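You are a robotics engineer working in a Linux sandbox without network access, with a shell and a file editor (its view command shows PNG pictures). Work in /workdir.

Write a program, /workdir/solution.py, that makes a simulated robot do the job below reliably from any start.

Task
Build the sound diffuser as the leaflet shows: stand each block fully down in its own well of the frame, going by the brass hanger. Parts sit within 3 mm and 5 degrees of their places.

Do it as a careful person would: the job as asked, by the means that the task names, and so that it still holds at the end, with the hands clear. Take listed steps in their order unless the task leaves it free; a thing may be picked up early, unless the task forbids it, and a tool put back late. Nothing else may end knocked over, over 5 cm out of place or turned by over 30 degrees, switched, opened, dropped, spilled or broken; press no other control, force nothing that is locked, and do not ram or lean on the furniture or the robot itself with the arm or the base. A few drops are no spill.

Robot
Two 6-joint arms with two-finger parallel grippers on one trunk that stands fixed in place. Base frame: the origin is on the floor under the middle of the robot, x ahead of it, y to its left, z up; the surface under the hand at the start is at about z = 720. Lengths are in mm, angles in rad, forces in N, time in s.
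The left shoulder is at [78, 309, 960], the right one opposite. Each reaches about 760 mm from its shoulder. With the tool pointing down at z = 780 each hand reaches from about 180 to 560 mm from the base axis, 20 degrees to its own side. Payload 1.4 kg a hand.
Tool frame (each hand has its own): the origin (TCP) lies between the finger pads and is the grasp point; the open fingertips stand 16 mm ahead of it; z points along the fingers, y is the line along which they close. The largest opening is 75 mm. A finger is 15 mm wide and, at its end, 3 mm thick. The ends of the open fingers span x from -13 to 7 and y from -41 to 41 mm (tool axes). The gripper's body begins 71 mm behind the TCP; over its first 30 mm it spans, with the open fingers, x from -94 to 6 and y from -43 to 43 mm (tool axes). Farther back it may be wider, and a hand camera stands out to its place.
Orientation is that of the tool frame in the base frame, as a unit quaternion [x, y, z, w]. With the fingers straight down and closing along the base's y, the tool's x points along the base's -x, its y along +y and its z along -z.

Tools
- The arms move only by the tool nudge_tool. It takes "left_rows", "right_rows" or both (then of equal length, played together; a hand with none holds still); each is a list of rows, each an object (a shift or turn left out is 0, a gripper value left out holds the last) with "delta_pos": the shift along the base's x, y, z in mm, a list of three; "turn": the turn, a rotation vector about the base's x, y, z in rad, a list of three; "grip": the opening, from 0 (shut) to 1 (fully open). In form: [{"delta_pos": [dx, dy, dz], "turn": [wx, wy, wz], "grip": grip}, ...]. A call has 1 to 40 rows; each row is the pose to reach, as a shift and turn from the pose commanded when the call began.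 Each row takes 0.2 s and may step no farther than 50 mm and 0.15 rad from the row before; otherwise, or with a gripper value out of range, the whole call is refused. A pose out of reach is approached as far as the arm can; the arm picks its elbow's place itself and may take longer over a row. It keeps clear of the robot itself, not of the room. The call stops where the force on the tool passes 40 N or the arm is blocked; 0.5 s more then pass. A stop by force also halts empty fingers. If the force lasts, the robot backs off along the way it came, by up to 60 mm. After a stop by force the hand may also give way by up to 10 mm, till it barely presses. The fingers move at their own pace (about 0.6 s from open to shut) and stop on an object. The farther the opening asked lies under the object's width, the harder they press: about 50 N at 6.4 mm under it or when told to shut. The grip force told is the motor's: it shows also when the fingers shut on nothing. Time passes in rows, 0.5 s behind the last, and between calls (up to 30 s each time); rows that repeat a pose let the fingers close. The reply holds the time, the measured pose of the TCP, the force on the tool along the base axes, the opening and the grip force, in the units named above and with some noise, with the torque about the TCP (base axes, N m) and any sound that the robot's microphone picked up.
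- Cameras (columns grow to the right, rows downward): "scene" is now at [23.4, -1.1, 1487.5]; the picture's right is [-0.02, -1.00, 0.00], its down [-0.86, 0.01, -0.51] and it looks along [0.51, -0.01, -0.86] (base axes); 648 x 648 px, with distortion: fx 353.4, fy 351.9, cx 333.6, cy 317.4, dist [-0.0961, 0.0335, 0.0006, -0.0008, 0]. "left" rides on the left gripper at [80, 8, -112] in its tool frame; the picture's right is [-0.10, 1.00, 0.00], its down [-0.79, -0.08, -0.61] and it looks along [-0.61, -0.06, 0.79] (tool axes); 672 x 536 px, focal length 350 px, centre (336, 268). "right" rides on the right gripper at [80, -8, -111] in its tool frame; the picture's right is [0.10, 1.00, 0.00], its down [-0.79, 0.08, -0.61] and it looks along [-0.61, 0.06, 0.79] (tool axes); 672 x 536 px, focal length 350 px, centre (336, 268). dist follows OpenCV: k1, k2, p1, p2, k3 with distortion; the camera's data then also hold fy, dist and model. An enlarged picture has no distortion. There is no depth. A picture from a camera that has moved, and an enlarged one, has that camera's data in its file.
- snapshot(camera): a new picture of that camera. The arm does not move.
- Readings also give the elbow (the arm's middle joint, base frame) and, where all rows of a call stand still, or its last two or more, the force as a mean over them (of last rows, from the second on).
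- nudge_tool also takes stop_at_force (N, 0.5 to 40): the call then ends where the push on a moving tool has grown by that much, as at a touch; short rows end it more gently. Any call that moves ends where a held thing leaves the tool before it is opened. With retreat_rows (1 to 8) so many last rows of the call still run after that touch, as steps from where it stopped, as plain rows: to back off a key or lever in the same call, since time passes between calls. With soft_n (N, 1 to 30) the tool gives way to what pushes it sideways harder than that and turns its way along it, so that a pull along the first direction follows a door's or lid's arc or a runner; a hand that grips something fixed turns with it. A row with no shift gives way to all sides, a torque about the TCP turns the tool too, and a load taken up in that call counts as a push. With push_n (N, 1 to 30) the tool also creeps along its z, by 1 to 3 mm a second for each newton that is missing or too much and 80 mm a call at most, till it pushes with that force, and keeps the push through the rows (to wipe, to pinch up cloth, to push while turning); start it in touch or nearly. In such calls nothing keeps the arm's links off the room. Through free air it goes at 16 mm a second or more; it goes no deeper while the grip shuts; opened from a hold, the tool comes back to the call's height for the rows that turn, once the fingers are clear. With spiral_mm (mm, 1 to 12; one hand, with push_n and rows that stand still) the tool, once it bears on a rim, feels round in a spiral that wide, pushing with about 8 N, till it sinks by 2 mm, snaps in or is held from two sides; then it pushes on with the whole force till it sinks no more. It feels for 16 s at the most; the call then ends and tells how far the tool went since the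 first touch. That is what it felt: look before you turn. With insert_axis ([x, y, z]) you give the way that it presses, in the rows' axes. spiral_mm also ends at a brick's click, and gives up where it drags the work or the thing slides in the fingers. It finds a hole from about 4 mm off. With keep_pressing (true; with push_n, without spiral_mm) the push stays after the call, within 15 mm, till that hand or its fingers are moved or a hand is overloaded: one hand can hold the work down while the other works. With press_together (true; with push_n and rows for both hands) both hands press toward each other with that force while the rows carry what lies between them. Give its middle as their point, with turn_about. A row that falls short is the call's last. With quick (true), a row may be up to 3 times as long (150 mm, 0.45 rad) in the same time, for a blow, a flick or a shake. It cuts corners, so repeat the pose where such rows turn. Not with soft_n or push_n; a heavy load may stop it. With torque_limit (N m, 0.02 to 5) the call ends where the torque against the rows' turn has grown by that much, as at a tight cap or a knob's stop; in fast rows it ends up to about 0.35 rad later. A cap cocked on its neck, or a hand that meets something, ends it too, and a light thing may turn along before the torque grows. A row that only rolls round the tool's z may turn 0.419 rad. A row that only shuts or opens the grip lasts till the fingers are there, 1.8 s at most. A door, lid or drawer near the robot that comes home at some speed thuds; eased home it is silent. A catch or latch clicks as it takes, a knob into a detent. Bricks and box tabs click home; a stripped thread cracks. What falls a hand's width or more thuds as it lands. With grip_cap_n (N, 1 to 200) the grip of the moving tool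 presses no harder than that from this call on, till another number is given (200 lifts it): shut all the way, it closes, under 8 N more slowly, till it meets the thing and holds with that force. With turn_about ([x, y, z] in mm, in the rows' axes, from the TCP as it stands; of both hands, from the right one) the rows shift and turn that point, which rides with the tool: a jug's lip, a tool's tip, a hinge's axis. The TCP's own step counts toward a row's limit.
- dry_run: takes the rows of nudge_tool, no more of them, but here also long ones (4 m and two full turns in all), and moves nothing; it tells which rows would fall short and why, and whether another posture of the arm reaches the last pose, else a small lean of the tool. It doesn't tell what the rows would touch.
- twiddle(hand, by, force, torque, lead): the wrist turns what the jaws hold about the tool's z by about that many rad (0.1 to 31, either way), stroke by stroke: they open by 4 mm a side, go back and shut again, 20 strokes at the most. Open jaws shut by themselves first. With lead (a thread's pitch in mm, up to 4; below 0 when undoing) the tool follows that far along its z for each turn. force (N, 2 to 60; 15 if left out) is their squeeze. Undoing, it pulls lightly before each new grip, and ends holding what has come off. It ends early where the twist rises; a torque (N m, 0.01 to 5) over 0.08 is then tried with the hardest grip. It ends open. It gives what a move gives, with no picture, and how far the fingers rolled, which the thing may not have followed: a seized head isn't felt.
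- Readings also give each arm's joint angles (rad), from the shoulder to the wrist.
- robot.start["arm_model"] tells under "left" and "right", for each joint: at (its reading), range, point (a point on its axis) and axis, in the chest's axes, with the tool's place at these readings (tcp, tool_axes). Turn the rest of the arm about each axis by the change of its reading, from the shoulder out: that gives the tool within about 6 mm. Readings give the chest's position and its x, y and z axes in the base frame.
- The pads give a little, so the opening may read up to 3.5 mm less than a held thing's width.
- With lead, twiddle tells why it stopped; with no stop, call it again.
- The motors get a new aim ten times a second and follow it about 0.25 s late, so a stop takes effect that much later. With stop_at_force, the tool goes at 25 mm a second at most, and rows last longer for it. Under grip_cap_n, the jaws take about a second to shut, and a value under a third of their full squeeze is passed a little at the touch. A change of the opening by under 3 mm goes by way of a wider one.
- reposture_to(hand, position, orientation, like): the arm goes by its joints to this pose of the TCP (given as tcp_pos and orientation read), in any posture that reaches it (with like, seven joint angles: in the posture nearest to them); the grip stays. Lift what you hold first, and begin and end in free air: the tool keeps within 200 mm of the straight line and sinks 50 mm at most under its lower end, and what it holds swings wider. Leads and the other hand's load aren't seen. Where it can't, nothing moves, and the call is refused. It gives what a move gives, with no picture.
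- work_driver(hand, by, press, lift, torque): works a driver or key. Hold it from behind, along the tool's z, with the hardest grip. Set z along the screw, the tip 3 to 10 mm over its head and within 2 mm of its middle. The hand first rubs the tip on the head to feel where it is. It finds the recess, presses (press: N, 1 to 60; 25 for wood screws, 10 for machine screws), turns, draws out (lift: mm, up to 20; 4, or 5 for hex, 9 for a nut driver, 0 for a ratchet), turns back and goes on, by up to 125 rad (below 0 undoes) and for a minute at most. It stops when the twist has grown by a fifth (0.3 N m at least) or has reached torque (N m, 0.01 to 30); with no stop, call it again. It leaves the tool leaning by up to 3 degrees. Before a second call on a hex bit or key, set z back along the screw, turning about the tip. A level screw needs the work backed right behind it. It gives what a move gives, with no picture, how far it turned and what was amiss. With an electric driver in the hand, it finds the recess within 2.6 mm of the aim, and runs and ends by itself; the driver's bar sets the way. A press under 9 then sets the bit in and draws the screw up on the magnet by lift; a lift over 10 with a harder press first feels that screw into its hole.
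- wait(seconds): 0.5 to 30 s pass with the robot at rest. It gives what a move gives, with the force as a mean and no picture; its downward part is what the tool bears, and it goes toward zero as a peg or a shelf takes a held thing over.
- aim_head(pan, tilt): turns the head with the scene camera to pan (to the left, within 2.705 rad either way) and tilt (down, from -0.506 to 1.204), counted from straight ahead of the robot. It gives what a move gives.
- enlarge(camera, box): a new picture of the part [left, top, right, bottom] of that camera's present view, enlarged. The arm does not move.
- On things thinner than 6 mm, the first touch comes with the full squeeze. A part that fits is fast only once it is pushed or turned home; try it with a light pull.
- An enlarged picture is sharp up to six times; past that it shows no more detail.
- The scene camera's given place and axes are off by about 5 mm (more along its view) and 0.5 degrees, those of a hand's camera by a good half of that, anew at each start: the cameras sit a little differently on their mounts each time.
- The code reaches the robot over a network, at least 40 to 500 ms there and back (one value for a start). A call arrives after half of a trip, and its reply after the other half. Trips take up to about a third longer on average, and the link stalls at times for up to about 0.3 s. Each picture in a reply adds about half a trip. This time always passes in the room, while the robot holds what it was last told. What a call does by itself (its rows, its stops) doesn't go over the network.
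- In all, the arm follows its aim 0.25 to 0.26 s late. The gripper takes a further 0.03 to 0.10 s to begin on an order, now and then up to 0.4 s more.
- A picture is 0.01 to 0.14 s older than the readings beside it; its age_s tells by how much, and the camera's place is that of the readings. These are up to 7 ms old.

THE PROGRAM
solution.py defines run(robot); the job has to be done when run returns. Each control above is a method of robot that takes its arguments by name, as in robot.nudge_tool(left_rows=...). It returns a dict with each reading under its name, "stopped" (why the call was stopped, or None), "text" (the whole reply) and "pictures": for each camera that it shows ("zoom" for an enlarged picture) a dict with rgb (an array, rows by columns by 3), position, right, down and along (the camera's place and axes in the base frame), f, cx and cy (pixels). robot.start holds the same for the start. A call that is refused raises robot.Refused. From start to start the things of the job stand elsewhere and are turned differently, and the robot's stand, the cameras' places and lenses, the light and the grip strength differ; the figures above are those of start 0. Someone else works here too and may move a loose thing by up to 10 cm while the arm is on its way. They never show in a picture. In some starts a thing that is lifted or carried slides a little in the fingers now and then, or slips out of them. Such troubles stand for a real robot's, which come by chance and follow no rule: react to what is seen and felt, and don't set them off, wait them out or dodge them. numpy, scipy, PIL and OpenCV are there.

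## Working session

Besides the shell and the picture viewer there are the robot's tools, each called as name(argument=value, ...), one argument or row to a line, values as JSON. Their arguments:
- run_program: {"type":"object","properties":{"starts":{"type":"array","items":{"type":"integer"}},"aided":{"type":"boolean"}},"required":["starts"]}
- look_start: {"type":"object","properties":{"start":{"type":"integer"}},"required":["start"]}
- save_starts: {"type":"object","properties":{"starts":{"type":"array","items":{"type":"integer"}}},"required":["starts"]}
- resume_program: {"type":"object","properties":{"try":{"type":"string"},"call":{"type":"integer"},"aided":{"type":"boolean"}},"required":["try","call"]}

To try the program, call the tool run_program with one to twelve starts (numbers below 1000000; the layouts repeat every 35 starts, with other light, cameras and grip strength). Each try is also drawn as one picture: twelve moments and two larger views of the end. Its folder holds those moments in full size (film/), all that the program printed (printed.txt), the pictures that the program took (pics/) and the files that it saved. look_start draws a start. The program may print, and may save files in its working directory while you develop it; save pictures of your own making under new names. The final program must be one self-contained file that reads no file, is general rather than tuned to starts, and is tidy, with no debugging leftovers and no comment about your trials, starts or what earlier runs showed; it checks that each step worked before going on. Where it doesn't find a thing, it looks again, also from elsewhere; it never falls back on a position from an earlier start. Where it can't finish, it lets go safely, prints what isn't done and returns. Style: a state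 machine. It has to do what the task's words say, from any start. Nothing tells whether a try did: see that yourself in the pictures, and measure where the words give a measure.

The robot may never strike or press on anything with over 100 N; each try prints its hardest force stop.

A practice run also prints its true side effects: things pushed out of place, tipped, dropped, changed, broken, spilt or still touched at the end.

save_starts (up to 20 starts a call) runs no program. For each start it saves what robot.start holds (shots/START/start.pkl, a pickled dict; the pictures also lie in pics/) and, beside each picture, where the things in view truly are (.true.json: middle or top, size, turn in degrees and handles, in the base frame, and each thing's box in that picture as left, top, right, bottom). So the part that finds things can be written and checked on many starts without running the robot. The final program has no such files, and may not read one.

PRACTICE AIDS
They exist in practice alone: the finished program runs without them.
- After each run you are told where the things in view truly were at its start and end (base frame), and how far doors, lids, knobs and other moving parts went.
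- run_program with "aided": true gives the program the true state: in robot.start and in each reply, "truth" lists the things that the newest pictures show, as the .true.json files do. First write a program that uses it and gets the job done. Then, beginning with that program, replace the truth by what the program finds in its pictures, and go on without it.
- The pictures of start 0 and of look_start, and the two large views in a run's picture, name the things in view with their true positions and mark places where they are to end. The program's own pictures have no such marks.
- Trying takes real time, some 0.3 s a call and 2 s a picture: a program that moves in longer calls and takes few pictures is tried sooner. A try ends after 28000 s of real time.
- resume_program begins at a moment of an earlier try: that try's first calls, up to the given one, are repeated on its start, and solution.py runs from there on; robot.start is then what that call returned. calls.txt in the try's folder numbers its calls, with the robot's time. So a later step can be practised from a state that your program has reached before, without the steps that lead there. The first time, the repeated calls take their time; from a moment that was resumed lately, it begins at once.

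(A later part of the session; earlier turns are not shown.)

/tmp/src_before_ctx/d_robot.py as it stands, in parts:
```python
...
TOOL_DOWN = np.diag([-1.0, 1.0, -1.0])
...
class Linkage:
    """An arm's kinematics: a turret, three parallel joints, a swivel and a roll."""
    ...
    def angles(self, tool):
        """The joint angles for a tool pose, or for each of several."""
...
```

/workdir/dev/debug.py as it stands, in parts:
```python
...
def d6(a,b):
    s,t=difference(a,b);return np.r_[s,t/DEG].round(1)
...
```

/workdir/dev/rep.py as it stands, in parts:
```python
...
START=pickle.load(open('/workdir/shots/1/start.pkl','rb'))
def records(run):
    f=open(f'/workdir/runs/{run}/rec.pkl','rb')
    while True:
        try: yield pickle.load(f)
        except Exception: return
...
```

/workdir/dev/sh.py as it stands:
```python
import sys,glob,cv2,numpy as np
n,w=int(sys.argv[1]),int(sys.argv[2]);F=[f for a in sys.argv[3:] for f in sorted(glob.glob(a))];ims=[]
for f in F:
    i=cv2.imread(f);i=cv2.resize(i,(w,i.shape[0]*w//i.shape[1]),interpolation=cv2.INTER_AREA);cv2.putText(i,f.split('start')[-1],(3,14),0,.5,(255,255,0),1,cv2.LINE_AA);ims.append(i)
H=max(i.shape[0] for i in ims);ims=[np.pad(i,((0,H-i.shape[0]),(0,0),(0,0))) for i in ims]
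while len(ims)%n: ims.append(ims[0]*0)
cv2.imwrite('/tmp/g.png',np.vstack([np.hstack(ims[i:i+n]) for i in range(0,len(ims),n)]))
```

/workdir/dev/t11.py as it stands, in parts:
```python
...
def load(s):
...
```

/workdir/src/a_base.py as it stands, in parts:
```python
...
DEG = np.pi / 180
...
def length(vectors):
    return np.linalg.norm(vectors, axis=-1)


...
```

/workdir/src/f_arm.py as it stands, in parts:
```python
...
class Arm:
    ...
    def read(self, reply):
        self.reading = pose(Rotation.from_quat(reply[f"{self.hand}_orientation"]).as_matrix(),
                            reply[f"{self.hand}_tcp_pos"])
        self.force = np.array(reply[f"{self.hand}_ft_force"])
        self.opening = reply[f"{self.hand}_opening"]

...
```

```bash
cd /workdir && grep -v -E "TEXT" runs/012_start12/log.txt | awk '/d083/{f=1} f{print} /d096/{exit}' | grep -v == | cut -c1-185; python3 dev/sh.py 3 600 runs/012_start12/d0{86,87,89,94}_* runs/012_start12/d1{05,15}_*
```

```text
 454 d083 s1.0 wo97 ye100 ye98 re97 br81 *bl100 in [-0.1 0.9 0.9]
 457 d084 s0.6 wo98 ye95 re100 *bl100 in [-0.3 0.4 -0.3]
 460 at grasp [-0.3 -1.6 0.6 0.1 -0.0 -0.2]
 463 d085 s0.5 *wo100 ye100 *bl100 in [-0.1 -0.6 -0.4] G [-1.6 -0.1 31.6 26.1] ERR [0.4 2.0 0.3] t180
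 463 carry right blue->(1, -1) (l26 d8.4 x-1.6 dr0 c0.6)
 463 SABOTAGE 12 17
 469 STOP right 17 sabotage [-4.8 -1.3 -1.0] 0.00
 474 gone yellow (1, 0) 0.19 50
 474 found blue [527.7 -128.7 774.9] 87.31 None 0.71
 474 found yellow [569.5 -126.6 766.7] 0.61 (1, 0) 0.83
 474 d086 [] [517.5 -123.7 738.0] 1101 wo89 br97w ye96w ye86w re99 re99 br88w bl100 bl83 ye96w
 474 plan right blue->[ 548. -132.  775.] (l43 d102.9 x-6.7 dr[43. -6.  0.] c76.8)
 490 d087 s0.6 wo95 br100 ye85 ye99 re96 re98 *bl42 in [0.1 0.4 0.6] ERR [14.1 -1.3 -8.9] t149
 495 gone blue None 0.39 88
 495 gone yellow (1, 0) 0.20 49
 495 found blue [518.7 -124.4 786.3] 31.98 None 0.83
 495 found yellow [569.4 -126.6 766.8] 0.53 (1, 0) 0.86
 495 d088 [] [517.5 -123.6 738.0] 1101 wo96 br96w ye98w ye94w re99 re99 br91w bl100 bl99 ye100w
 495 plan right blue->(1, -1) (l50 d5.0 x-9.0 dr0 c6.3)
 516 d089 s0.5 wo95 br96 ye100 ye97 re100 re97 br93 *bl98 ye100 in [0.4 0.3 0.2] ERR [0.3 0.6 -0.0] t149
 519 d090 s0.3 wo97 br100 ye98 ye98 re100 re100 br89 *bl98 ye100 in [0.1 0.3 -0.0] ERR [0.3 0.5 -0.2] t149
 522 at grasp [-0.2 -0.6 0.6 0.0 -0.1 0.1]
 525 d091 s1.4 *wo92 br97 ye89 ye98 br94 *bl100 in [-0.7 -0.5 -1.5] G [-12.4 0.4 36.9 50.7] foot [-19.6 0.7 10.2] rot [1.5 31.9 0.2] Fz-3 ERR [1.5 0.0 -2.9] t149
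 525 carry right blue->(1, -1) (l51 d3.1 x-12.4 dr0 c1.9)
 525 SABOTAGE 5 10
 529 STOP right 10 sabotage [1.0 1.0 -1.7] 0.00
 534 gone yellow (1, 0) 0.45 49
 534 found blue [509.0 -109.6 804.9] 62.05 None 0.84
 534 found yellow [556.2 -124.2 782.8] 2.18 None 0.91
 534 d092 [] [517.5 -123.7 738.0] 1102 wo91 br98w ye97w ye91w re100 re98 br100w bl100 bl99 ye100
 534 plan right yellow->(1, 0) (l25 d5.0 x9.0 dr0 c4.5)
 562 d093 s0.5 wo100 ye86 re100 re97 bl83 *ye77 in [-0.0 0.6 0.5] ERR [-13.2 2.6 12.0] t0
 564 d094 s0.1 wo100 ye78 re100 re100 bl98 *ye75 in [0.0 0.1 -0.1] ERR [-13.3 3.5 11.2] t0
 566 d095 s0.2 wo100 ye76 re100 re100 bl100 *ye68 in [0.0 -0.1 -0.2] ERR [-13.3 2.6 11.0] t0
 570 at grasp [2.5 2.1 -1.0 0.6 -0.3 0.5]
 573 d096 s1.0 *wo100 ye51 bl98 *ye82 in [-0.8 0.3 -1.1] G [10.2 -0.8 24.5 24.9] foot [-16.2 3.6 3.6] rot [-0.5 4.8 -2.0] Fz-2 ERR [-13.3 3.6 8.5] t3
```

View /tmp/g.png

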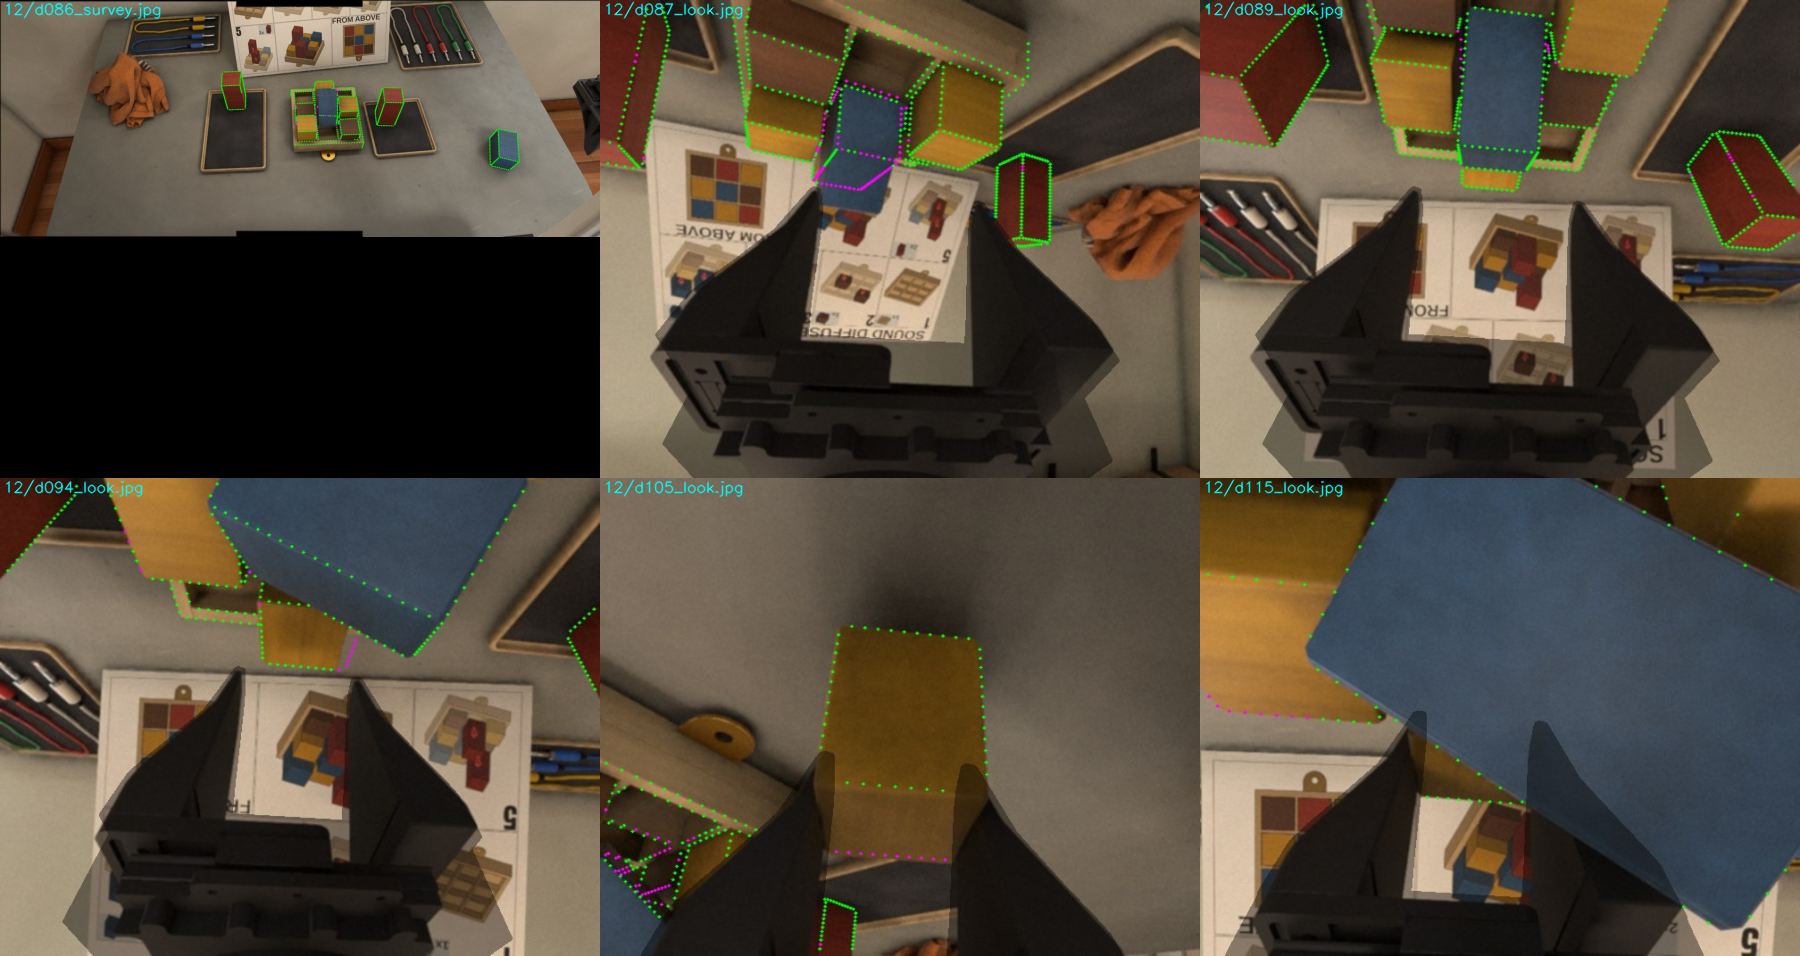

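```bash
cd /workdir && cat > dev/mv.py <<'E'
# mv.py run t0 t1: recorded moves
exec(open('/workdir/dev/rep.py').read())
run,t0,t1=sys.argv[1],float(sys.argv[2]),float(sys.argv[3])
for r in records(run):
    if r['kind']=='move' and t0<=r['t']<=t1:
        L=Linkage(r['hand'],START)
        print('%.0f'%r['t'],r['state'][:4],r['n'],r['reading'][:3,3].round(),'lag',d6(r['command'],r['reading']),'q',L.angles(r['command']).round(2),'F',r['force'].round(),(r['stopped'] or '')[:30])
E
grep -n -E "carry.*l-41" runs/012_start18/log.txt; grep -E "TEXT" runs/012_start18/log.txt | grep -v "stops so far" | head -5; python3 dev/mv.py 012_start18 505 545; python3 -c "
import pickle;d=pickle.load(open('shots/1/start.pkl','rb'));print(d['arm_model']['right']['range'])"
```

```text
270: 516 carry right red->(-1, 0) (l-41 d5.3 x-0.5 dr0 c2.9)
290: 546 carry right red->(-1, 0) (l-41 d6.5 x-0.9 dr0 c9.0)
507 APPR 17 [433. -32. 854.] lag [-4.3 -2.4 -1.2 -0.5  0.9  0.7] q [0.75 0.43 1.99 0.   2.1  0.61] F [-2. -2.  1.] 
510 APPR 8 [484. -31. 824.] lag [ 0.5 -0.7  2.3  0.1 -0.3 -0.6] q [ 0.68  0.62  1.85 -0.05  2.05  0.55] F [0. 1. 2.] 
513 GRAS 8 [483. -31. 773.] lag [ 0.8  0.1 -0.4 -0.4 -0.  -0.2] q [ 0.67  0.74  1.88 -0.21  2.03  0.55] F [-2. -2.  2.] 
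515 GRAS 1 [483. -30. 772.] lag [ 0.2  0.2 -0.5  0.1 -0.1  0.2] q [ 0.68  0.74  1.88 -0.2   2.04  0.55] F [-1. -1.  2.] 
516 GRAS 3 [481. -31. 786.] lag [-2.1 -0.6 -5.8 -0.3  0.5  0.1] q [ 0.67  0.69  1.87 -0.15  2.04  0.55] F [-0. -0. -4.] 
520 CARR 26 [507. -35. 917.] lag [-49.1   6.5 -55.  -54.2 -34.6  51.6] q [0.22 1.05 0.6  1.32 0.82 1.9 ] F [-2. -2. -1.] 
522 INSE 9 [506. -37. 915.] lag [-50.9   3.  -13.5 -52.1 -32.7  49.7] q [0.22 1.03 0.81 1.13 0.82 1.9 ] F [0. 0. 0.] 
523 INSE 14 [505. -38. 913.] lag [-51.8   4.  -16.8 -51.4 -31.6  49.5] q [0.22 1.02 0.82 1.12 0.82 1.9 ] F [ 2.  1. -1.] 
524 INSE 14 [506. -37. 916.] lag [-48.9   4.4 -13.4 -50.6 -31.8  48.1] q [0.22 1.01 0.83 1.12 0.82 1.89] F [-3. -1. -0.] 
526 INSE 14 [505. -38. 914.] lag [-50.7   3.2 -14.3 -50.3 -31.1  47.6] q [0.22 1.02 0.82 1.12 0.82 1.89] F [ 0.  0. -1.] 
528 INSE 14 [505. -39. 913.] lag [-50.1   2.2 -16.  -49.3 -30.   46.5] q [0.22 1.02 0.82 1.12 0.82 1.89] F [-1.  1. -1.] 
529 INSE 14 [503. -41. 910.] lag [-52.7   0.7 -18.8 -48.5 -28.4  45.9] q [0.22 1.02 0.83 1.12 0.82 1.89] F [ 4.  2. -1.] 
531 INSE 13 [506. -40. 915.] lag [-49.8   1.  -14.2 -47.8 -28.9  44.2] q [0.22 1.01 0.83 1.12 0.82 1.9 ] F [-3. -3. -1.] 
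532 INSE 13 [503. -42. 911.] lag [-52.6  -0.8 -17.2 -46.6 -27.1  43.7] q [0.22 1.02 0.83 1.12 0.82 1.9 ] F [-1.  0. -2.] 
534 INSE 13 [505. -41. 914.] lag [-47.1   0.5 -11.5 -45.5 -27.7  42.5] q [0.22 1.   0.86 1.11 0.82 1.9 ] F [-4. -2. -1.] 
536 INSE 13 [502. -46. 909.] lag [-52.5  -4.7 -17.5 -43.9 -24.8  40.9] q [0.22 1.02 0.83 1.12 0.82 1.89] F [ 5.  3. -0.] 
537 INSE 12 [505. -45. 910.] lag [-49.   -3.4 -18.6 -42.1 -24.   38.5] q [0.22 1.01 0.84 1.12 0.82 1.89] F [ 5.  3. -1.] 
538 INSE 12 [508. -44. 916.] lag [-47.6  -3.5 -13.8 -40.5 -23.2  36.1] q [0.22 1.02 0.82 1.12 0.82 1.89] F [-3. -1. -1.] 
540 INSE 12 [505. -46. 911.] lag [-49.9  -5.5 -17.2 -38.8 -20.9  34.5] q [0.22 1.02 0.83 1.12 0.82 1.89] F [ 6.  2. -0.] 
541 INSE 11 [506. -47. 911.] lag [-48.9  -6.9 -17.8 -37.2 -19.2  32.5] q [0.22 1.01 0.83 1.12 0.82 1.9 ] F [ 2.  2. -1.] 
543 INSE 11 [508. -48. 912.] lag [-46.   -6.7 -15.8 -35.1 -18.2  31. ] q [0.22 1.01 0.85 1.11 0.83 1.89] F [ 6.  3. -2.] 
544 INSE 10 [513. -45. 919.] lag [-41.9  -4.6  -9.7 -33.  -18.   28.5] q [0.22 1.01 0.83 1.12 0.83 1.9 ] F [-4. -2. -1.] 
[[-2.58309, 3.01942], [-1.53589, 2.05949], [0.0, 0.0], [0.03491, 3.05433], [-1.53589, 1.53589], [0.03491, 3.10669], [-2.05949, 2.05949]]
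```

```bash
cd /workdir && grep -v -E "TEXT" runs/012_start14/log.txt | awk '/d061/{f=1} f{print} /d074/{exit}' | grep -v == | cut -c1-170; python3 dev/mv.py 012_start14 345 385
```

```text
 412 d061 [] [537.2 -133.1 738.0] 1026 wo95 br100w ye100w bl98 re99 bl93 re99 br92w ye88 ye83
 412 plan left yellow->[350.  10. 750.] (l-40 d20.0 x9.0 dr0 c8.5)
 431 d062 s1.6 wo96 br94 ye96 re100 bl83 re98 br98 *ye97 in [2.0 0.2 -1.0] ERR [0.7 -2.3 -0.1] t90
 434 d063 s3.6 wo98 br96 ye96 re100 bl84 re99 br98 *ye97 in [-1.6 -1.0 -0.7] ERR [0.6 -3.1 -0.6] t90
 436 d064 s2.0 wo97 br96 ye96 re100 bl84 re97 br97 *ye100 in [0.3 0.1 0.7] ERR [1.0 -3.2 -0.4] t90
 438 d065 s0.5 wo97 br94 ye96 re100 bl86 re99 br95 *ye98 in [0.0 0.2 -0.1] ERR [0.5 -2.6 -0.0] t90
 440 d066 s1.0 wo97 br96 ye96 re100 bl85 re98 br93 *ye100 in [0.0 -0.1 0.3] ERR [0.5 -2.8 0.1] t90
 442 d067 s0.2 wo97 br94 ye96 re100 bl86 re98 br95 *ye98 in [-0.1 0.1 -0.0] ERR [0.3 -2.7 0.2] t90
 448 d068 [] [537.2 -133.1 738.0] 1026 wo95 br98w ye100w bl98 re99 bl94 re99 br95w ye87 ye81
 448 plan right yellow->[ 300. -120.  750.] (l-40 d20.0 x9.0 dr0 c8.7)
 465 d069 s1.4 wo98 br93 ye98 re97 bl89 re97 br94 *ye86 in [0.1 -0.0 1.2] ERR [2.3 -2.0 -0.5] t90
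 467 d070 s1.6 wo94 br94 ye93 re92 bl87 re97 br94 *ye78 in [-0.4 0.8 -0.2] ERR [2.7 -1.9 -0.7] t90
 469 d071 s1.0 wo95 br95 ye92 re93 bl87 re97 br95 *ye78 in [-0.2 -0.3 -0.3] ERR [2.4 -1.8 -0.6] t90
 471 d072 s0.2 wo94 br93 ye93 re93 bl86 re96 br94 *ye77 in [-0.0 -0.1 -0.0] ERR [1.4 -1.6 -0.1] t90
 473 d073 s0.1 wo94 br94 ye93 re93 bl88 re97 br98 *ye76 in [-0.0 -0.0 -0.0] ERR [1.5 -1.7 -0.2] t90
 475 d074 s0.3 wo96 br94 ye95 re92 bl85 re97 br96 *ye77 in [-0.0 0.1 -0.0] ERR [1.6 -1.5 -0.2] t90
346 APPR 1 [ 263. -558.  957.] lag [-0.1  0.2 -1.5  0.1 -0.2  0.1] q [-0.81  0.32  1.53  1.28  1.56 -0.79] F [ 0.  0. -0.] 
351 APPR 20 [526.  60. 860.] lag [-4.  -1.7 -3.1 -0.4  0.7  0.8] q [0.76 0.87 1.24 0.3  2.07 0.52] F [2. 2. 2.] 
354 APPR 9 [583.  64. 816.] lag [ 2.   0.7  2.9  0.4 -0.3 -0.8] q [0.7  1.12 0.96 0.3  2.03 0.47] F [-1.  1.  2.] 
358 GRAS 7 [580.  65. 769.] lag [-0.8  0.6  0.3  0.3 -0.3  0.2] q [0.7  1.21 0.97 0.21 2.04 0.49] F [-1. -1.  2.] 
360 GRAS 1 [581.  67. 769.] lag [ 1.1  1.7  0.1  0.1 -0.2 -0. ] q [0.7  1.2  0.98 0.19 2.04 0.48] F [0. 0. 3.] 
362 GRAS 4 [582.  66. 781.] lag [ 0.2 -0.5 -8.  -0.3  0.3  0.1] q [0.7  1.17 0.97 0.24 2.04 0.49] F [ 1. -0. -3.] 
368 CARR 16 [550. -93. 870.] lag [14.8 89.1 -4.3 -0.2  0.5  0.1] q [ 0.29  0.41  1.98 -0.11  1.77  0.2 ] F [-0. -1. -2.] sabotage
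369 RECO 1 [550. -93. 871.] lag [-1.9  0.6 -4.7 -0.3  0.4 -0.3] q [0.47 0.57 1.72 0.03 1.89 0.32] F [-0. -0. -2.] 
373 CLEA 17 [ 269. -559.  959.] lag [ 5.6  0.1 -1.5 -0.1 -1.  -0.4] q [-0.81  0.33  1.52  1.29  1.57 -0.79] F [-1.  1. -1.] 
384 APPR 1 [295. 508. 960.] lag [-1.3  1.1 -0.5 -0.1 -0.   0.2] q [-0.63  0.24  1.62  1.22  1.59 -0.63] F [ 0. -1.  0.] 
```

```bash
cd /workdir && cat > /tmp/a.py <<'E'
exec(open('/workdir/dev/rep.py').read())
E=lambda t:(Rotation.from_matrix(t[:3,:3]@TOOL_DOWN).as_euler('ZYX')/DEG).round()
for r in records('012_start18'):
    if r['kind']=='move' and (515<=r['t']<=524 or 543<r['t']<556):
        L=Linkage(r['hand'],START)
        print('%.0f'%r['t'],r['n'],E(r['start']),E(r['command']),E(r['reading']),L.angles(r['reading']).round(2),r['command'][:3,3].round())
E
python3 /tmp/a.py; grep -E "^ 5(1[6-9]|2[0-2])" runs/012_start18/log.txt | cut -c1-260;  python3 dev/mv.py 012_start14 430 443;python3 dev/mv.py 012_start14 466 476
```

```text
516 3 [ -5. -48.   5.] [ -5. -48.   5.] [ -5. -47.   5.] [ 0.68  0.7   1.88 -0.15  2.03  0.55] [483. -31. 792.]
520 26 [ -5. -48.   5.] [-93.  44.  -4.] [-34. -18.   3.] [0.54 1.12 0.34 1.5  1.83 1.11] [556. -41. 972.]
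522 9 [-58.   7.   0.] [-93.  44.  -4.] [-36. -15.   4.] [0.53 1.13 0.33 1.52 1.79 1.14] [557. -40. 929.]
523 14 [-45.  -6.   3.] [-93.  44.  -3.] [-37. -14.   3.] [0.52 1.16 0.27 1.56 1.77 1.14] [556. -42. 929.]
544 10 [-62.  11.   4.] [-93.  44.  -3.] [-59.   7.   7.] [0.38 1.13 0.37 1.54 1.42 1.43] [555. -41. 928.]
546 3 [-64.  13.   5.] [-59.   7.   7.] [-55.   3.   7.] [0.41 1.05 0.45 1.53 1.49 1.38] [513. -46. 939.]
548 11 [-59.   7.   7.] [-93.  43.  -3.] [-59.   7.   7.] [0.39 1.06 0.44 1.55 1.44 1.43] [555. -40. 946.]
551 6 [-73.  21.   3.] [-93.  43.  -3.] [-76.  29.   6.] [0.28 0.96 0.84 1.19 1.07 1.67] [554. -38. 928.]
554 7 [-79.  31.   5.] [-93.  43.  -3.] [-90.  41.  -0.] [0.23 0.99 0.85 1.11 0.87 1.87] [555. -40. 929.]
 516 d109 s1.5 *wo94 br96 re100 *re100 in [-0.9 -0.1 -1.7] G [-0.5 -0.2 44.7 -41.3] ERR [2.4 0.2 0.0] t90
 516 == CARRY #311
 516 carry right red->(-1, 0) (l-41 d5.3 x-0.5 dr0 c2.9)
 520 d110 s1.2 *wo94 ye100 ye88 br95 ye97 bl97 re100 br100 *re95 in [-0.5 -0.8 1.0] G [-0.4 -0.2 44.6 -41.2] foot [24.8 10.5 119.7] rot [-15.4 -61.1 -29.5] Fz0 ERR [1.8 -1.7 -0.9] t119
 520 == INSERT #313
 522 d111 s1.6 *wo97 br96 ye100 bl97 re100 br100 *re92 in [-0.0 0.8 -0.7] G [-0.5 -0.2 44.6 -41.2] foot [20.8 9.5 112.9] rot [-15.3 -58.6 -32.0] Fz0 ERR [2.5 -2.1 0.2] t121
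431 APPR 18 [271. -55. 873.] lag [-1.6  1.4 -1.5  0.7  1.1 -0.5] q [1.23 0.26 2.18 0.   2.23 0.66] F [1. 2. 2.] 
434 APPR 10 [275. -57. 864.] lag [-51.3  20.   58.7   2.2   2.5  -1.4] q [ 1.11  0.56  2.11 -0.32  2.16  0.56] F [-5.  4.  9.] 
436 APPR 6 [275. -58. 863.] lag [-54.   17.   57.7   3.1   3.1  -2. ] q [ 1.11  0.56  2.13 -0.34  2.16  0.56] F [-4.  5.  9.] 
438 APPR 6 [275. -58. 863.] lag [-53.5  17.6  58.6   2.8   2.8  -2. ] q [ 1.11  0.56  2.12 -0.33  2.16  0.56] F [-4.  4.  8.] 
440 APPR 6 [275. -58. 863.] lag [-53.2  17.5  58.1   2.9   2.8  -1.9] q [ 1.11  0.56  2.13 -0.33  2.15  0.56] F [-4.  4.  9.] 
442 APPR 6 [275. -58. 863.] lag [-53.1  17.4  58.2   2.9   2.6  -1.9] q [ 1.11  0.56  2.12 -0.32  2.15  0.56] F [-4.  4.  9.] 
467 APPR 10 [277. -45. 856.] lag [-59.   15.3  67.5   1.8   0.7   0.6] q [0.97 0.49 2.19 0.19 2.38 1.21] F [-1. -0.  2.] 
469 APPR 7 [277. -45. 856.] lag [-59.5  17.   67.    2.3   0.5   0.7] q [0.97 0.49 2.18 0.19 2.39 1.21] F [-0.  0.  1.] 
471 APPR 7 [277. -45. 856.] lag [-59.8  16.3  66.7   2.1   0.6   0.5] q [0.97 0.48 2.19 0.19 2.38 1.2 ] F [-1.  1.  2.] 
473 APPR 7 [277. -45. 855.] lag [-58.8  15.9  66.1   2.    0.4   0.4] q [0.97 0.48 2.19 0.19 2.38 1.2 ] F [-1.  1.  1.] 
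475 APPR 7 [277. -45. 855.] lag [-58.9  15.7  66.    2.    0.3   0.4] q [0.97 0.48 2.18 0.19 2.38 1.2 ] F [-0.  0.  1.] 
```

```bash
cd /workdir && cat > dev/lg.sh <<'E'
# lg.sh run from to [width]
grep -v -E "TEXT" /workdir/runs/$1/log.txt | awk "/$2/{f=1} f{print} /$3/{if(f)exit}" | grep -v == | sed -E 's/ in \[[^]]*\]//' | cut -c1-${4:-180}
E
bash dev/lg.sh 012_start8 d108 d126; python3 dev/sh.py 3 600 runs/012_start8/d1{10,17,18,22}_* runs/012_start8/d20{0,4}_*; bash dev/lg.sh 012_start8 d199 d209
```

```text
 611 d108 s0.0 *ye100 G [-6.4 0.1 8.4 55.7] ERR [-1.3 -1.5 0.9] t90
 611 carry left yellow->(0, -1) (l56 d21.6 x-6.4 dr0 c3.4)
 614 d109 s1.0 *wo96 br95 re100 ye100 *ye96 G [-6.3 0.0 8.5 55.8] ERR [-1.9 -0.8 1.2] t84
 615 d110 s0.9 *wo98 re100 ye98 *ye100 G [-6.1 0.0 8.5 55.8] ERR [-1.8 -0.5 1.3] t81
 617 d111 s0.6 *wo96 re100 ye100 *ye100 G [-6.1 0.0 8.5 55.9] ERR [-1.3 -0.8 1.0] t79
 619 d112 s0.5 *wo100 re100 ye100 *ye100 G [-6.0 -0.0 8.5 55.9] ERR [-1.2 -0.8 1.6] t78
 620 d113 s0.5 *wo100 re100 ye97 *ye100 G [-6.0 -0.0 8.5 55.8] ERR [-2.2 -1.3 0.9] t76
 622 d114 s0.2 *wo99 re100 ye100 *ye100 G [-6.0 -0.0 8.5 55.8] ERR [-1.9 -0.9 1.7] t74
 624 d115 s0.9 *wo100 re100 ye100 *ye100 G [-6.0 -0.0 8.5 55.8] ERR [-2.0 -0.4 0.7] t70
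 631 slid? 14.81 8.02 (32, 2)
 631 SLID [0.2 -0.0 2.2 -10.5 -1.6 2.2]
 631 d116 s6.7 *wo29 br26 ye51 br21 ye65 *ye97 G [-4.2 0.4 7.4 44.9] foot [-22.1 3.9 59.8] rot [-0.7 12.1 7.4] Fz-1 ERR [2.3 -1.4 -0.9] t13
 633 carry left yellow->(0, -1) (l45 d22.6 x-4.2 dr0 c2.5)
 635 d117 s0.0 *wo9 br3 re12 bl37 ye15 *ye97 G [-3.9 0.2 7.1 42.9] foot [-7.7 -0.7 79.6] rot [-1.7 2.7 1.3] Fz0 ERR [18.8 -17.9 19.6] t10
 638 d118 s0.0 *wo2 br0 br4 re1 bl62 ye11 *ye100 G [-3.7 0.2 7.1 42.8] foot [0.8 -0.9 57.1] rot [-0.6 0.0 0.3] Fz0 ERR [23.9 -22.7 30.1] t12
 645 STOP left 18 stopped in row 18 (left hand): the arm was blocked; the commanded pose is now the measured [-2.2 -1.7 -2.1] 44.20
 645 d119 [] [542.0 -107.6 738.0] 1001 wo94 br95w ye94w br91w bl100 re99 re97 bl99 ye98w ye0
 645 carry left yellow->(0, -1) (l43 d22.9 x-3.7 dr0 c3.9)
 653 d120 s0.0 *wo14 br0 ye1 br1 re6 ye11 *ye97 G [-3.7 0.1 7.1 42.8] foot [-1.3 8.5 56.6] rot [1.1 1.0 1.3] Fz-1 ERR [-15.6 6.5 -28.4] t9
 655 d121 s5.4 *wo95 br100 br94 re100 ye100 *ye100 G [-3.7 0.1 7.0 42.7] foot [-5.4 11.6 52.4] rot [-0.1 0.1 0.6] Fz0 ERR [0.7 -0.6 3.4] t10
 657 d122 s0.0 *wo28 br10 ye8 br1 re8 ye16 *ye100 G [-3.6 0.1 7.0 42.7] foot [-7.7 8.2 47.0] rot [0.4 1.0 0.5] Fz-3 ERR [-9.1 5.8 -20.0] t9
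 663 STOP left 19 stopped in row 19 (left hand): the arm was blocked; the commanded pose is now the measured [-1.7 -2.4 -1.4] 44.20
 663 d123 [] [542.0 -107.6 738.0] 999 wo93 br96w ye94w br93w bl100 re99 re98 bl99 ye100w ye0
 663 carry left yellow->(0, -1) (l43 d23.0 x-3.6 dr0 c5.4)
 671 slid? -0.54 23.01 (38, 1)
 671 SLID [0.3 -4.3 -7.9 2.4 0.1 0.1]
 671 d124 s8.2 *wo90 ye100 br100 re100 bl100 ye98 *ye97 G [-8.0 0.6 14.7 45.2] foot [2.2 0.7 64.5] rot [0.3 -1.3 1.3] Fz-1 ERR [0.7 -3.7 0.5] t4
 671 carry left yellow->(0, -1) (l45 d15.3 x-8.0 dr0 c5.5)
 674 d125 s0.0 *wo30 br5 re17 bl46 ye27 *ye100 G [-7.5 0.3 14.9 44.9] foot [0.5 0.0 73.2] rot [-0.4 -0.2 0.2] Fz0 ERR [14.6 -9.9 16.2] t5
 676 d126 s0.0 *wo3 br0 br8 re8 bl71 ye2 *ye98 G [-7.5 0.3 14.8 44.9] foot [-3.2 1.7 53.1] rot [-0.0 0.4 -0.0] Fz1 ERR [14.2 -11.4 17.1] t6
1012 d199 s0.0 *re100 G [0.7 0.2 41.3 45.7] ERR [0.8 0.5 2.7] t1
1012 carry left red->(-1, 0) (l46 d8.7 x0.7 dr0 c1.6)
1016 d200 s0.0 re10 bl2 *re100 G [0.6 0.3 41.3 45.6] foot [-12.8 10.1 88.5] rot [0.4 0.7 -1.7] Fz0 ERR [-6.0 7.1 -14.5] t2
1021 d201 [] [541.9 -107.6 738.0] 1131 wo94 br91w ye94w br100w bl98w re97w re0 bl93w ye100w ye95w
1021 carry left red->(-1, 0) (l46 d8.7 x0.6 dr0 c3.1)
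1029 slid? 31.99 13.06 (64, 1)
1029 SLID [3.0 0.2 -1.2 0.1 -3.9 0.0]
1029 d202 s0.0 re9 bl4 ye30 *re98 G [0.4 0.1 42.5 41.7] foot [-13.8 10.1 83.7] rot [0.7 -2.4 -1.1] Fz0 ERR [-9.8 10.9 -28.3] t7
1029 carry left red->(-1, 0) (l42 d7.5 x0.4 dr0 c3.5)
1032 d203 s4.1 bl100 re98 bl99 ye87 *re99 G [0.7 0.2 42.4 41.6] foot [22.3 23.7 85.9] rot [0.9 0.1 0.1] Fz0 ERR [-0.9 -0.2 0.9] t1
1034 d204 s0.0 bl15 re4 bl3 ye0 *re98 G [0.8 0.1 42.4 41.6] foot [23.5 24.1 79.5] rot [1.6 0.9 0.2] Fz-3 ERR [-11.0 10.6 -23.5] t3
1040 d205 [] [541.9 -107.6 738.0] 1131 wo95 br95w ye94w br100w bl98w re98w re100 bl93w ye100w ye95w
1040 carry left red->(-1, 0) (l42 d7.6 x0.8 dr0 c5.1)
1048 d206 s4.6 re99 bl100 ye73 *re99 G [1.0 -0.0 42.5 41.6] foot [-21.8 10.7 91.0] rot [-1.2 -0.7 -1.4] Fz0 ERR [-0.4 0.1 2.0] t2
1050 d207 s0.0 re3 bl7 ye8 *re100 G [1.0 0.0 42.5 41.5] foot [-18.6 10.8 70.2] rot [0.4 0.8 -1.0] Fz-2 ERR [-8.8 9.8 -28.8] t4
1056 d208 [] [541.9 -107.6 738.0] 1130 wo95 br96w ye94w br100w bl98w re98w re0 bl93w ye100w ye95w
1056 carry left red->(-1, 0) (l41 d7.5 x1.0 dr0 c6.6)
1063 slid? -4.22 38.03 (69, 1)
1063 SLID [5.4 0.3 -3.9 0.3 -7.1 -0.0]
1063 d209 s0.0 bl0 re10 bl5 ye9 *re100 G [1.3 -0.0 46.5 34.3] foot [-19.7 17.5 72.4] rot [1.1 -6.1 -0.8] Fz0 ERR [-9.9 9.9 -22.9] t9
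```

View /tmp/g.png

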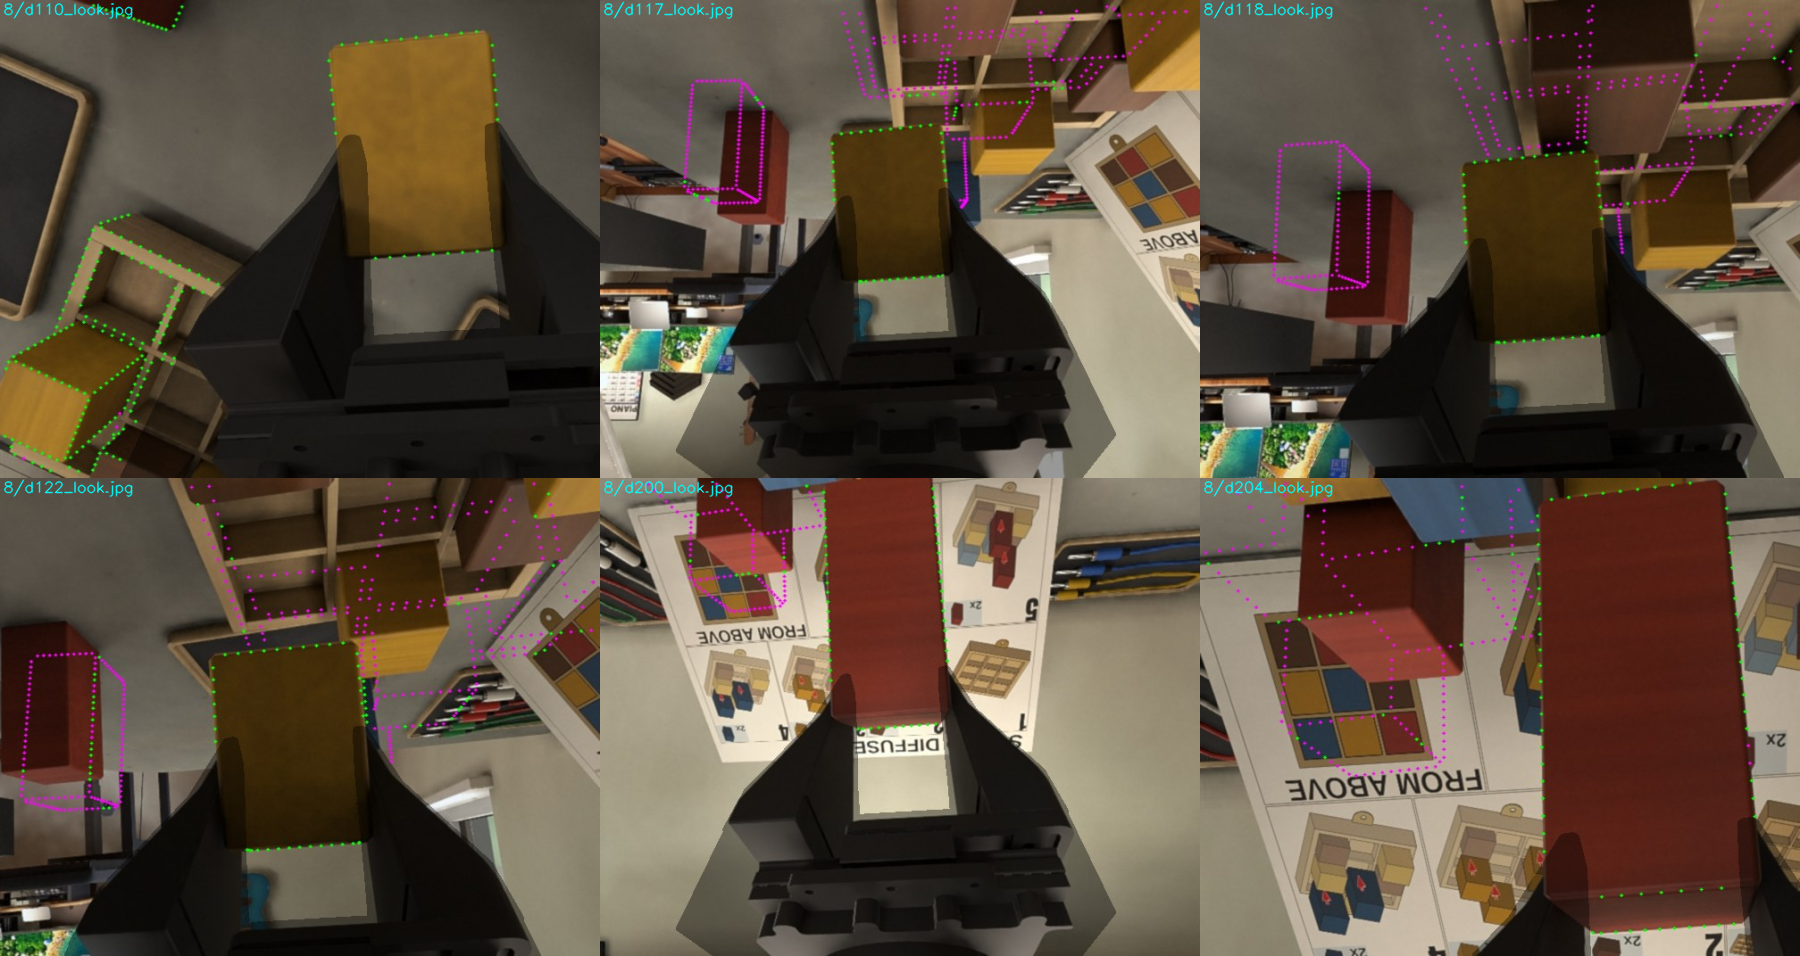

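```bash
cd /workdir && cat > /tmp/a.py <<'E'
exec(open('/workdir/dev/rep.py').read())
for r in records('012_start8'):
    if r['kind']=='look' and r['hand']=='left' and (r['n']<=126 or 195<r['n']<208):
        L=Linkage(r['hand'],START)
        print(r['n'],L.angles(r['reading']).round(2),r['reading'][:3,3].round(),'pre',d6(r['reading'],r['tool0']),'post',d6(r['reading'],r['tool']),'|m| %.1f %.1f'%(length(r['mean'][:9]),length(r['mean'][9:])))
E
python3 /tmp/a.py
```

```text
102 [ 0.71  0.13  1.66  1.1   1.56 -0.  ] [306.  88. 986.] pre [0. 0. 0. 0. 0. 0.] post [ -8.8 -17.    8.6  -3.5  -4.9  -1. ] |m| 0.0 0.0
103 [ 0.45  0.51  1.52  0.74  1.38 -0.35] [454.  93. 897.] pre [ -3.7 -15.   14.2  -2.4  -5.7  -0.9] post [-4.4 -8.9 10.2 -2.2 -6.  -0.9] |m| 0.2 4.4
104 [0.69 0.29 1.54 0.9  1.73 0.3 ] [380.  53. 970.] pre [ -8.9 -13.9  10.5  -3.2  -5.   -1. ] post [-10.3 -15.9  10.1  -3.3  -5.   -1.1] |m| 0.4 4.9
105 [0.47 0.93 1.19 1.35 0.99 1.21] [357.   9. 864.] pre [-10.7  -8.3  -2.6  -2.9  -5.8  -0.9] post [-11.1  -7.6  -3.   -2.8  -6.3  -1.1] |m| 0.0 5.1
106 [0.57 1.01 1.34 1.06 0.97 1.34] [330. -24. 792.] pre [-11.4  -9.1  -1.5  -3.3  -5.9  -1.1] post [-10.6  -8.1  -1.3  -3.3  -6.   -0.9] |m| 0.3 5.2
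107 [0.57 1.06 1.24 1.14 0.96 1.34] [334. -30. 796.] pre [-11.2  -7.9  -2.   -3.4  -6.   -0.9] post [-11.3  -7.7  -2.   -3.4  -5.9  -0.9] |m| 0.6 5.2
108 [0.57 1.14 1.24 1.09 0.93 1.33] [329. -30. 766.] pre [-11.6  -7.5  -2.4  -3.4  -5.9  -0.9] post [-11.6  -7.5  -2.4  -3.4  -5.9  -0.9] |m| 0.3 5.2
109 [0.61 1.09 0.84 1.53 1.06 1.25] [345. -40. 866.] pre [-12.   -9.5  -3.3  -3.6  -5.7  -1. ] post [-12.3  -8.6  -4.2  -3.4  -5.7  -1. ] |m| 0.2 5.2
110 [0.61 1.1  0.81 1.53 1.1  1.18] [346. -39. 863.] pre [-11.9  -9.1  -4.3  -3.5  -5.6  -1. ] post [-11.6  -9.1  -4.9  -3.5  -5.7  -0.9] |m| 0.6 5.3
111 [0.62 1.11 0.79 1.53 1.13 1.15] [348. -39. 862.] pre [-11.4  -9.5  -4.8  -3.5  -5.6  -1. ] post [-11.4  -9.7  -4.8  -3.5  -5.7  -0.9] |m| 0.8 5.3
112 [0.63 1.12 0.77 1.53 1.15 1.13] [350. -39. 861.] pre [-11.2 -10.   -4.6  -3.5  -5.7  -1. ] post [-11.4 -10.   -4.8  -3.5  -5.7  -1. ] |m| 0.8 5.3
113 [0.64 1.12 0.74 1.53 1.19 1.11] [351. -40. 860.] pre [-11.2 -10.6  -4.5  -3.5  -5.6  -1. ] post [-11.4 -10.5  -4.6  -3.5  -5.6  -1. ] |m| 0.9 5.3
114 [0.65 1.13 0.72 1.54 1.21 1.08] [354. -40. 860.] pre [-11.2 -10.8  -4.4  -3.5  -5.6  -1. ] post [-11.2 -10.8  -4.4  -3.5  -5.6  -1. ] |m| 0.9 5.3
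115 [0.66 1.15 0.65 1.54 1.27 1.02] [359. -42. 858.] pre [-10.9 -11.5  -3.9  -3.6  -5.5  -1. ] post [-11.2 -11.2  -4.1  -3.5  -5.4  -1. ] |m| 0.9 5.3
116 [ 0.59  1.25  0.53  1.    0.91 -0.53] [481. -86. 833.] pre [ -9.4 -11.    7.8  -3.   -5.8  -0.8] post [ -3.8 -15.6  19.1  -3.9  -7.3  -0.8] |m| 0.4 5.4
117 [ 0.61  1.25  0.43  1.06  0.96 -0.69] [491. -90. 852.] pre [ -5.1 -16.1  20.1  -4.   -7.1  -0.8] post [ -5.1 -16.1  20.1  -4.   -7.1  -0.8] |m| 2.7 5.8
118 [ 0.62  1.27  0.47  0.99  0.99 -0.73] [498. -91. 830.] pre [ -4.8 -16.4  20.   -3.9  -7.   -0.9] post [ -4.8 -16.4  20.   -3.9  -7.   -0.9] |m| 2.2 5.8
120 [ 0.61  1.24  0.51  1.    1.02 -0.71] [497. -83. 833.] pre [ -6.3 -15.7  16.3  -3.6  -6.6  -0.9] post [ -6.3 -15.7  16.3  -3.6  -6.6  -0.9] |m| 0.0 5.8
121 [ 0.61  1.25  0.5   0.98  1.   -0.73] [500. -89. 832.] pre [ -6.5 -15.7  17.   -3.6  -6.6  -0.9] post [-10.6  -9.   12.9  -3.6  -6.4  -0.8] |m| 0.0 5.8
122 [ 0.62  1.35  0.33  1.08  1.   -0.72] [498. -92. 827.] pre [-10.6  -9.3  13.   -3.7  -6.4  -0.8] post [-10.6  -9.3  13.   -3.7  -6.4  -0.8] |m| 3.0 6.3
124 [ 0.61  1.15  0.69  0.89  0.99 -0.71] [492. -85. 838.] pre [ -9.2 -12.   14.6  -3.8  -6.6  -0.9] post [ -0.7 -15.1  27.2  -4.9  -8.3  -0.6] |m| 0.0 6.3
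125 [ 0.61  1.21  0.54  1.    0.97 -0.73] [492. -86. 848.] pre [ -1.7 -14.5  26.1  -4.9  -8.3  -0.6] post [ -1.7 -14.5  26.1  -4.9  -8.3  -0.6] |m| 6.3 6.7
126 [ 0.61  1.19  0.65  0.92  0.96 -0.73] [489. -84. 830.] pre [ -1.8 -14.6  24.3  -4.8  -8.1  -0.6] post [ -1.8 -14.6  24.3  -4.8  -8.1  -0.6] |m| 5.4 6.7
197 [0.43 0.74 1.36 0.43 1.86 0.32] [566. 106. 863.] pre [-8.3 -8.2 16.5 -1.8 -6.  -0.8] post [-10.5  -9.2  14.3  -1.6  -5.6  -0.9] |m| 0.0 6.9
198 [0.4  0.9  1.21 0.4  1.85 0.32] [604. 107. 837.] pre [-10.2  -8.   16.1  -1.5  -5.8  -0.9] post [-10.6  -8.   15.4  -1.4  -5.8  -0.9] |m| 1.1 6.9
199 [0.4  0.94 1.21 0.36 1.83 0.3 ] [605. 104. 814.] pre [-9.9 -7.7 16.  -1.5 -5.9 -0.9] post [-9.9 -7.7 16.  -1.5 -5.9 -0.9] |m| 1.0 7.0
200 [0.7  1.08 0.52 1.02 2.05 0.57] [543. -34. 922.] pre [-14.  -12.5  14.   -3.2  -4.9  -0.8] post [-14.  -12.5  14.   -3.2  -4.9  -0.8] |m| 0.3 7.0
202 [0.71 1.07 0.53 1.03 2.06 0.59] [536. -35. 918.] pre [-13.7 -12.7  13.8  -3.3  -4.9  -0.7] post [-13.7 -12.7  13.8  -3.3  -4.9  -0.7] |m| 0.0 7.0
203 [0.7  1.06 0.5  1.11 2.04 0.62] [530. -25. 928.] pre [-13.2 -12.8  13.   -3.3  -4.9  -0.7] post [-16.4 -12.3   6.7  -2.7  -4.2  -1. ] |m| 0.0 7.0
204 [0.7  1.2  0.24 1.25 2.04 0.62] [532. -26. 921.] pre [-16.2 -12.2   6.9  -2.7  -4.3  -1. ] post [-16.2 -12.2   6.9  -2.7  -4.3  -1. ] |m| 3.4 7.1
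206 [0.69 1.01 0.63 1.02 2.01 0.61] [528. -28. 920.] pre [-13.7 -12.5  12.4  -3.1  -4.8  -0.8] post [-11.7 -15.5  19.3  -3.8  -5.6  -0.8] |m| 0.0 7.1
207 [0.69 1.19 0.34 1.17 2.02 0.61] [534. -31. 901.] pre [-12.  -15.1  17.7  -3.8  -5.5  -0.8] post [-12.  -15.1  17.7  -3.8  -5.5  -0.8] |m| 3.5 7.0
```

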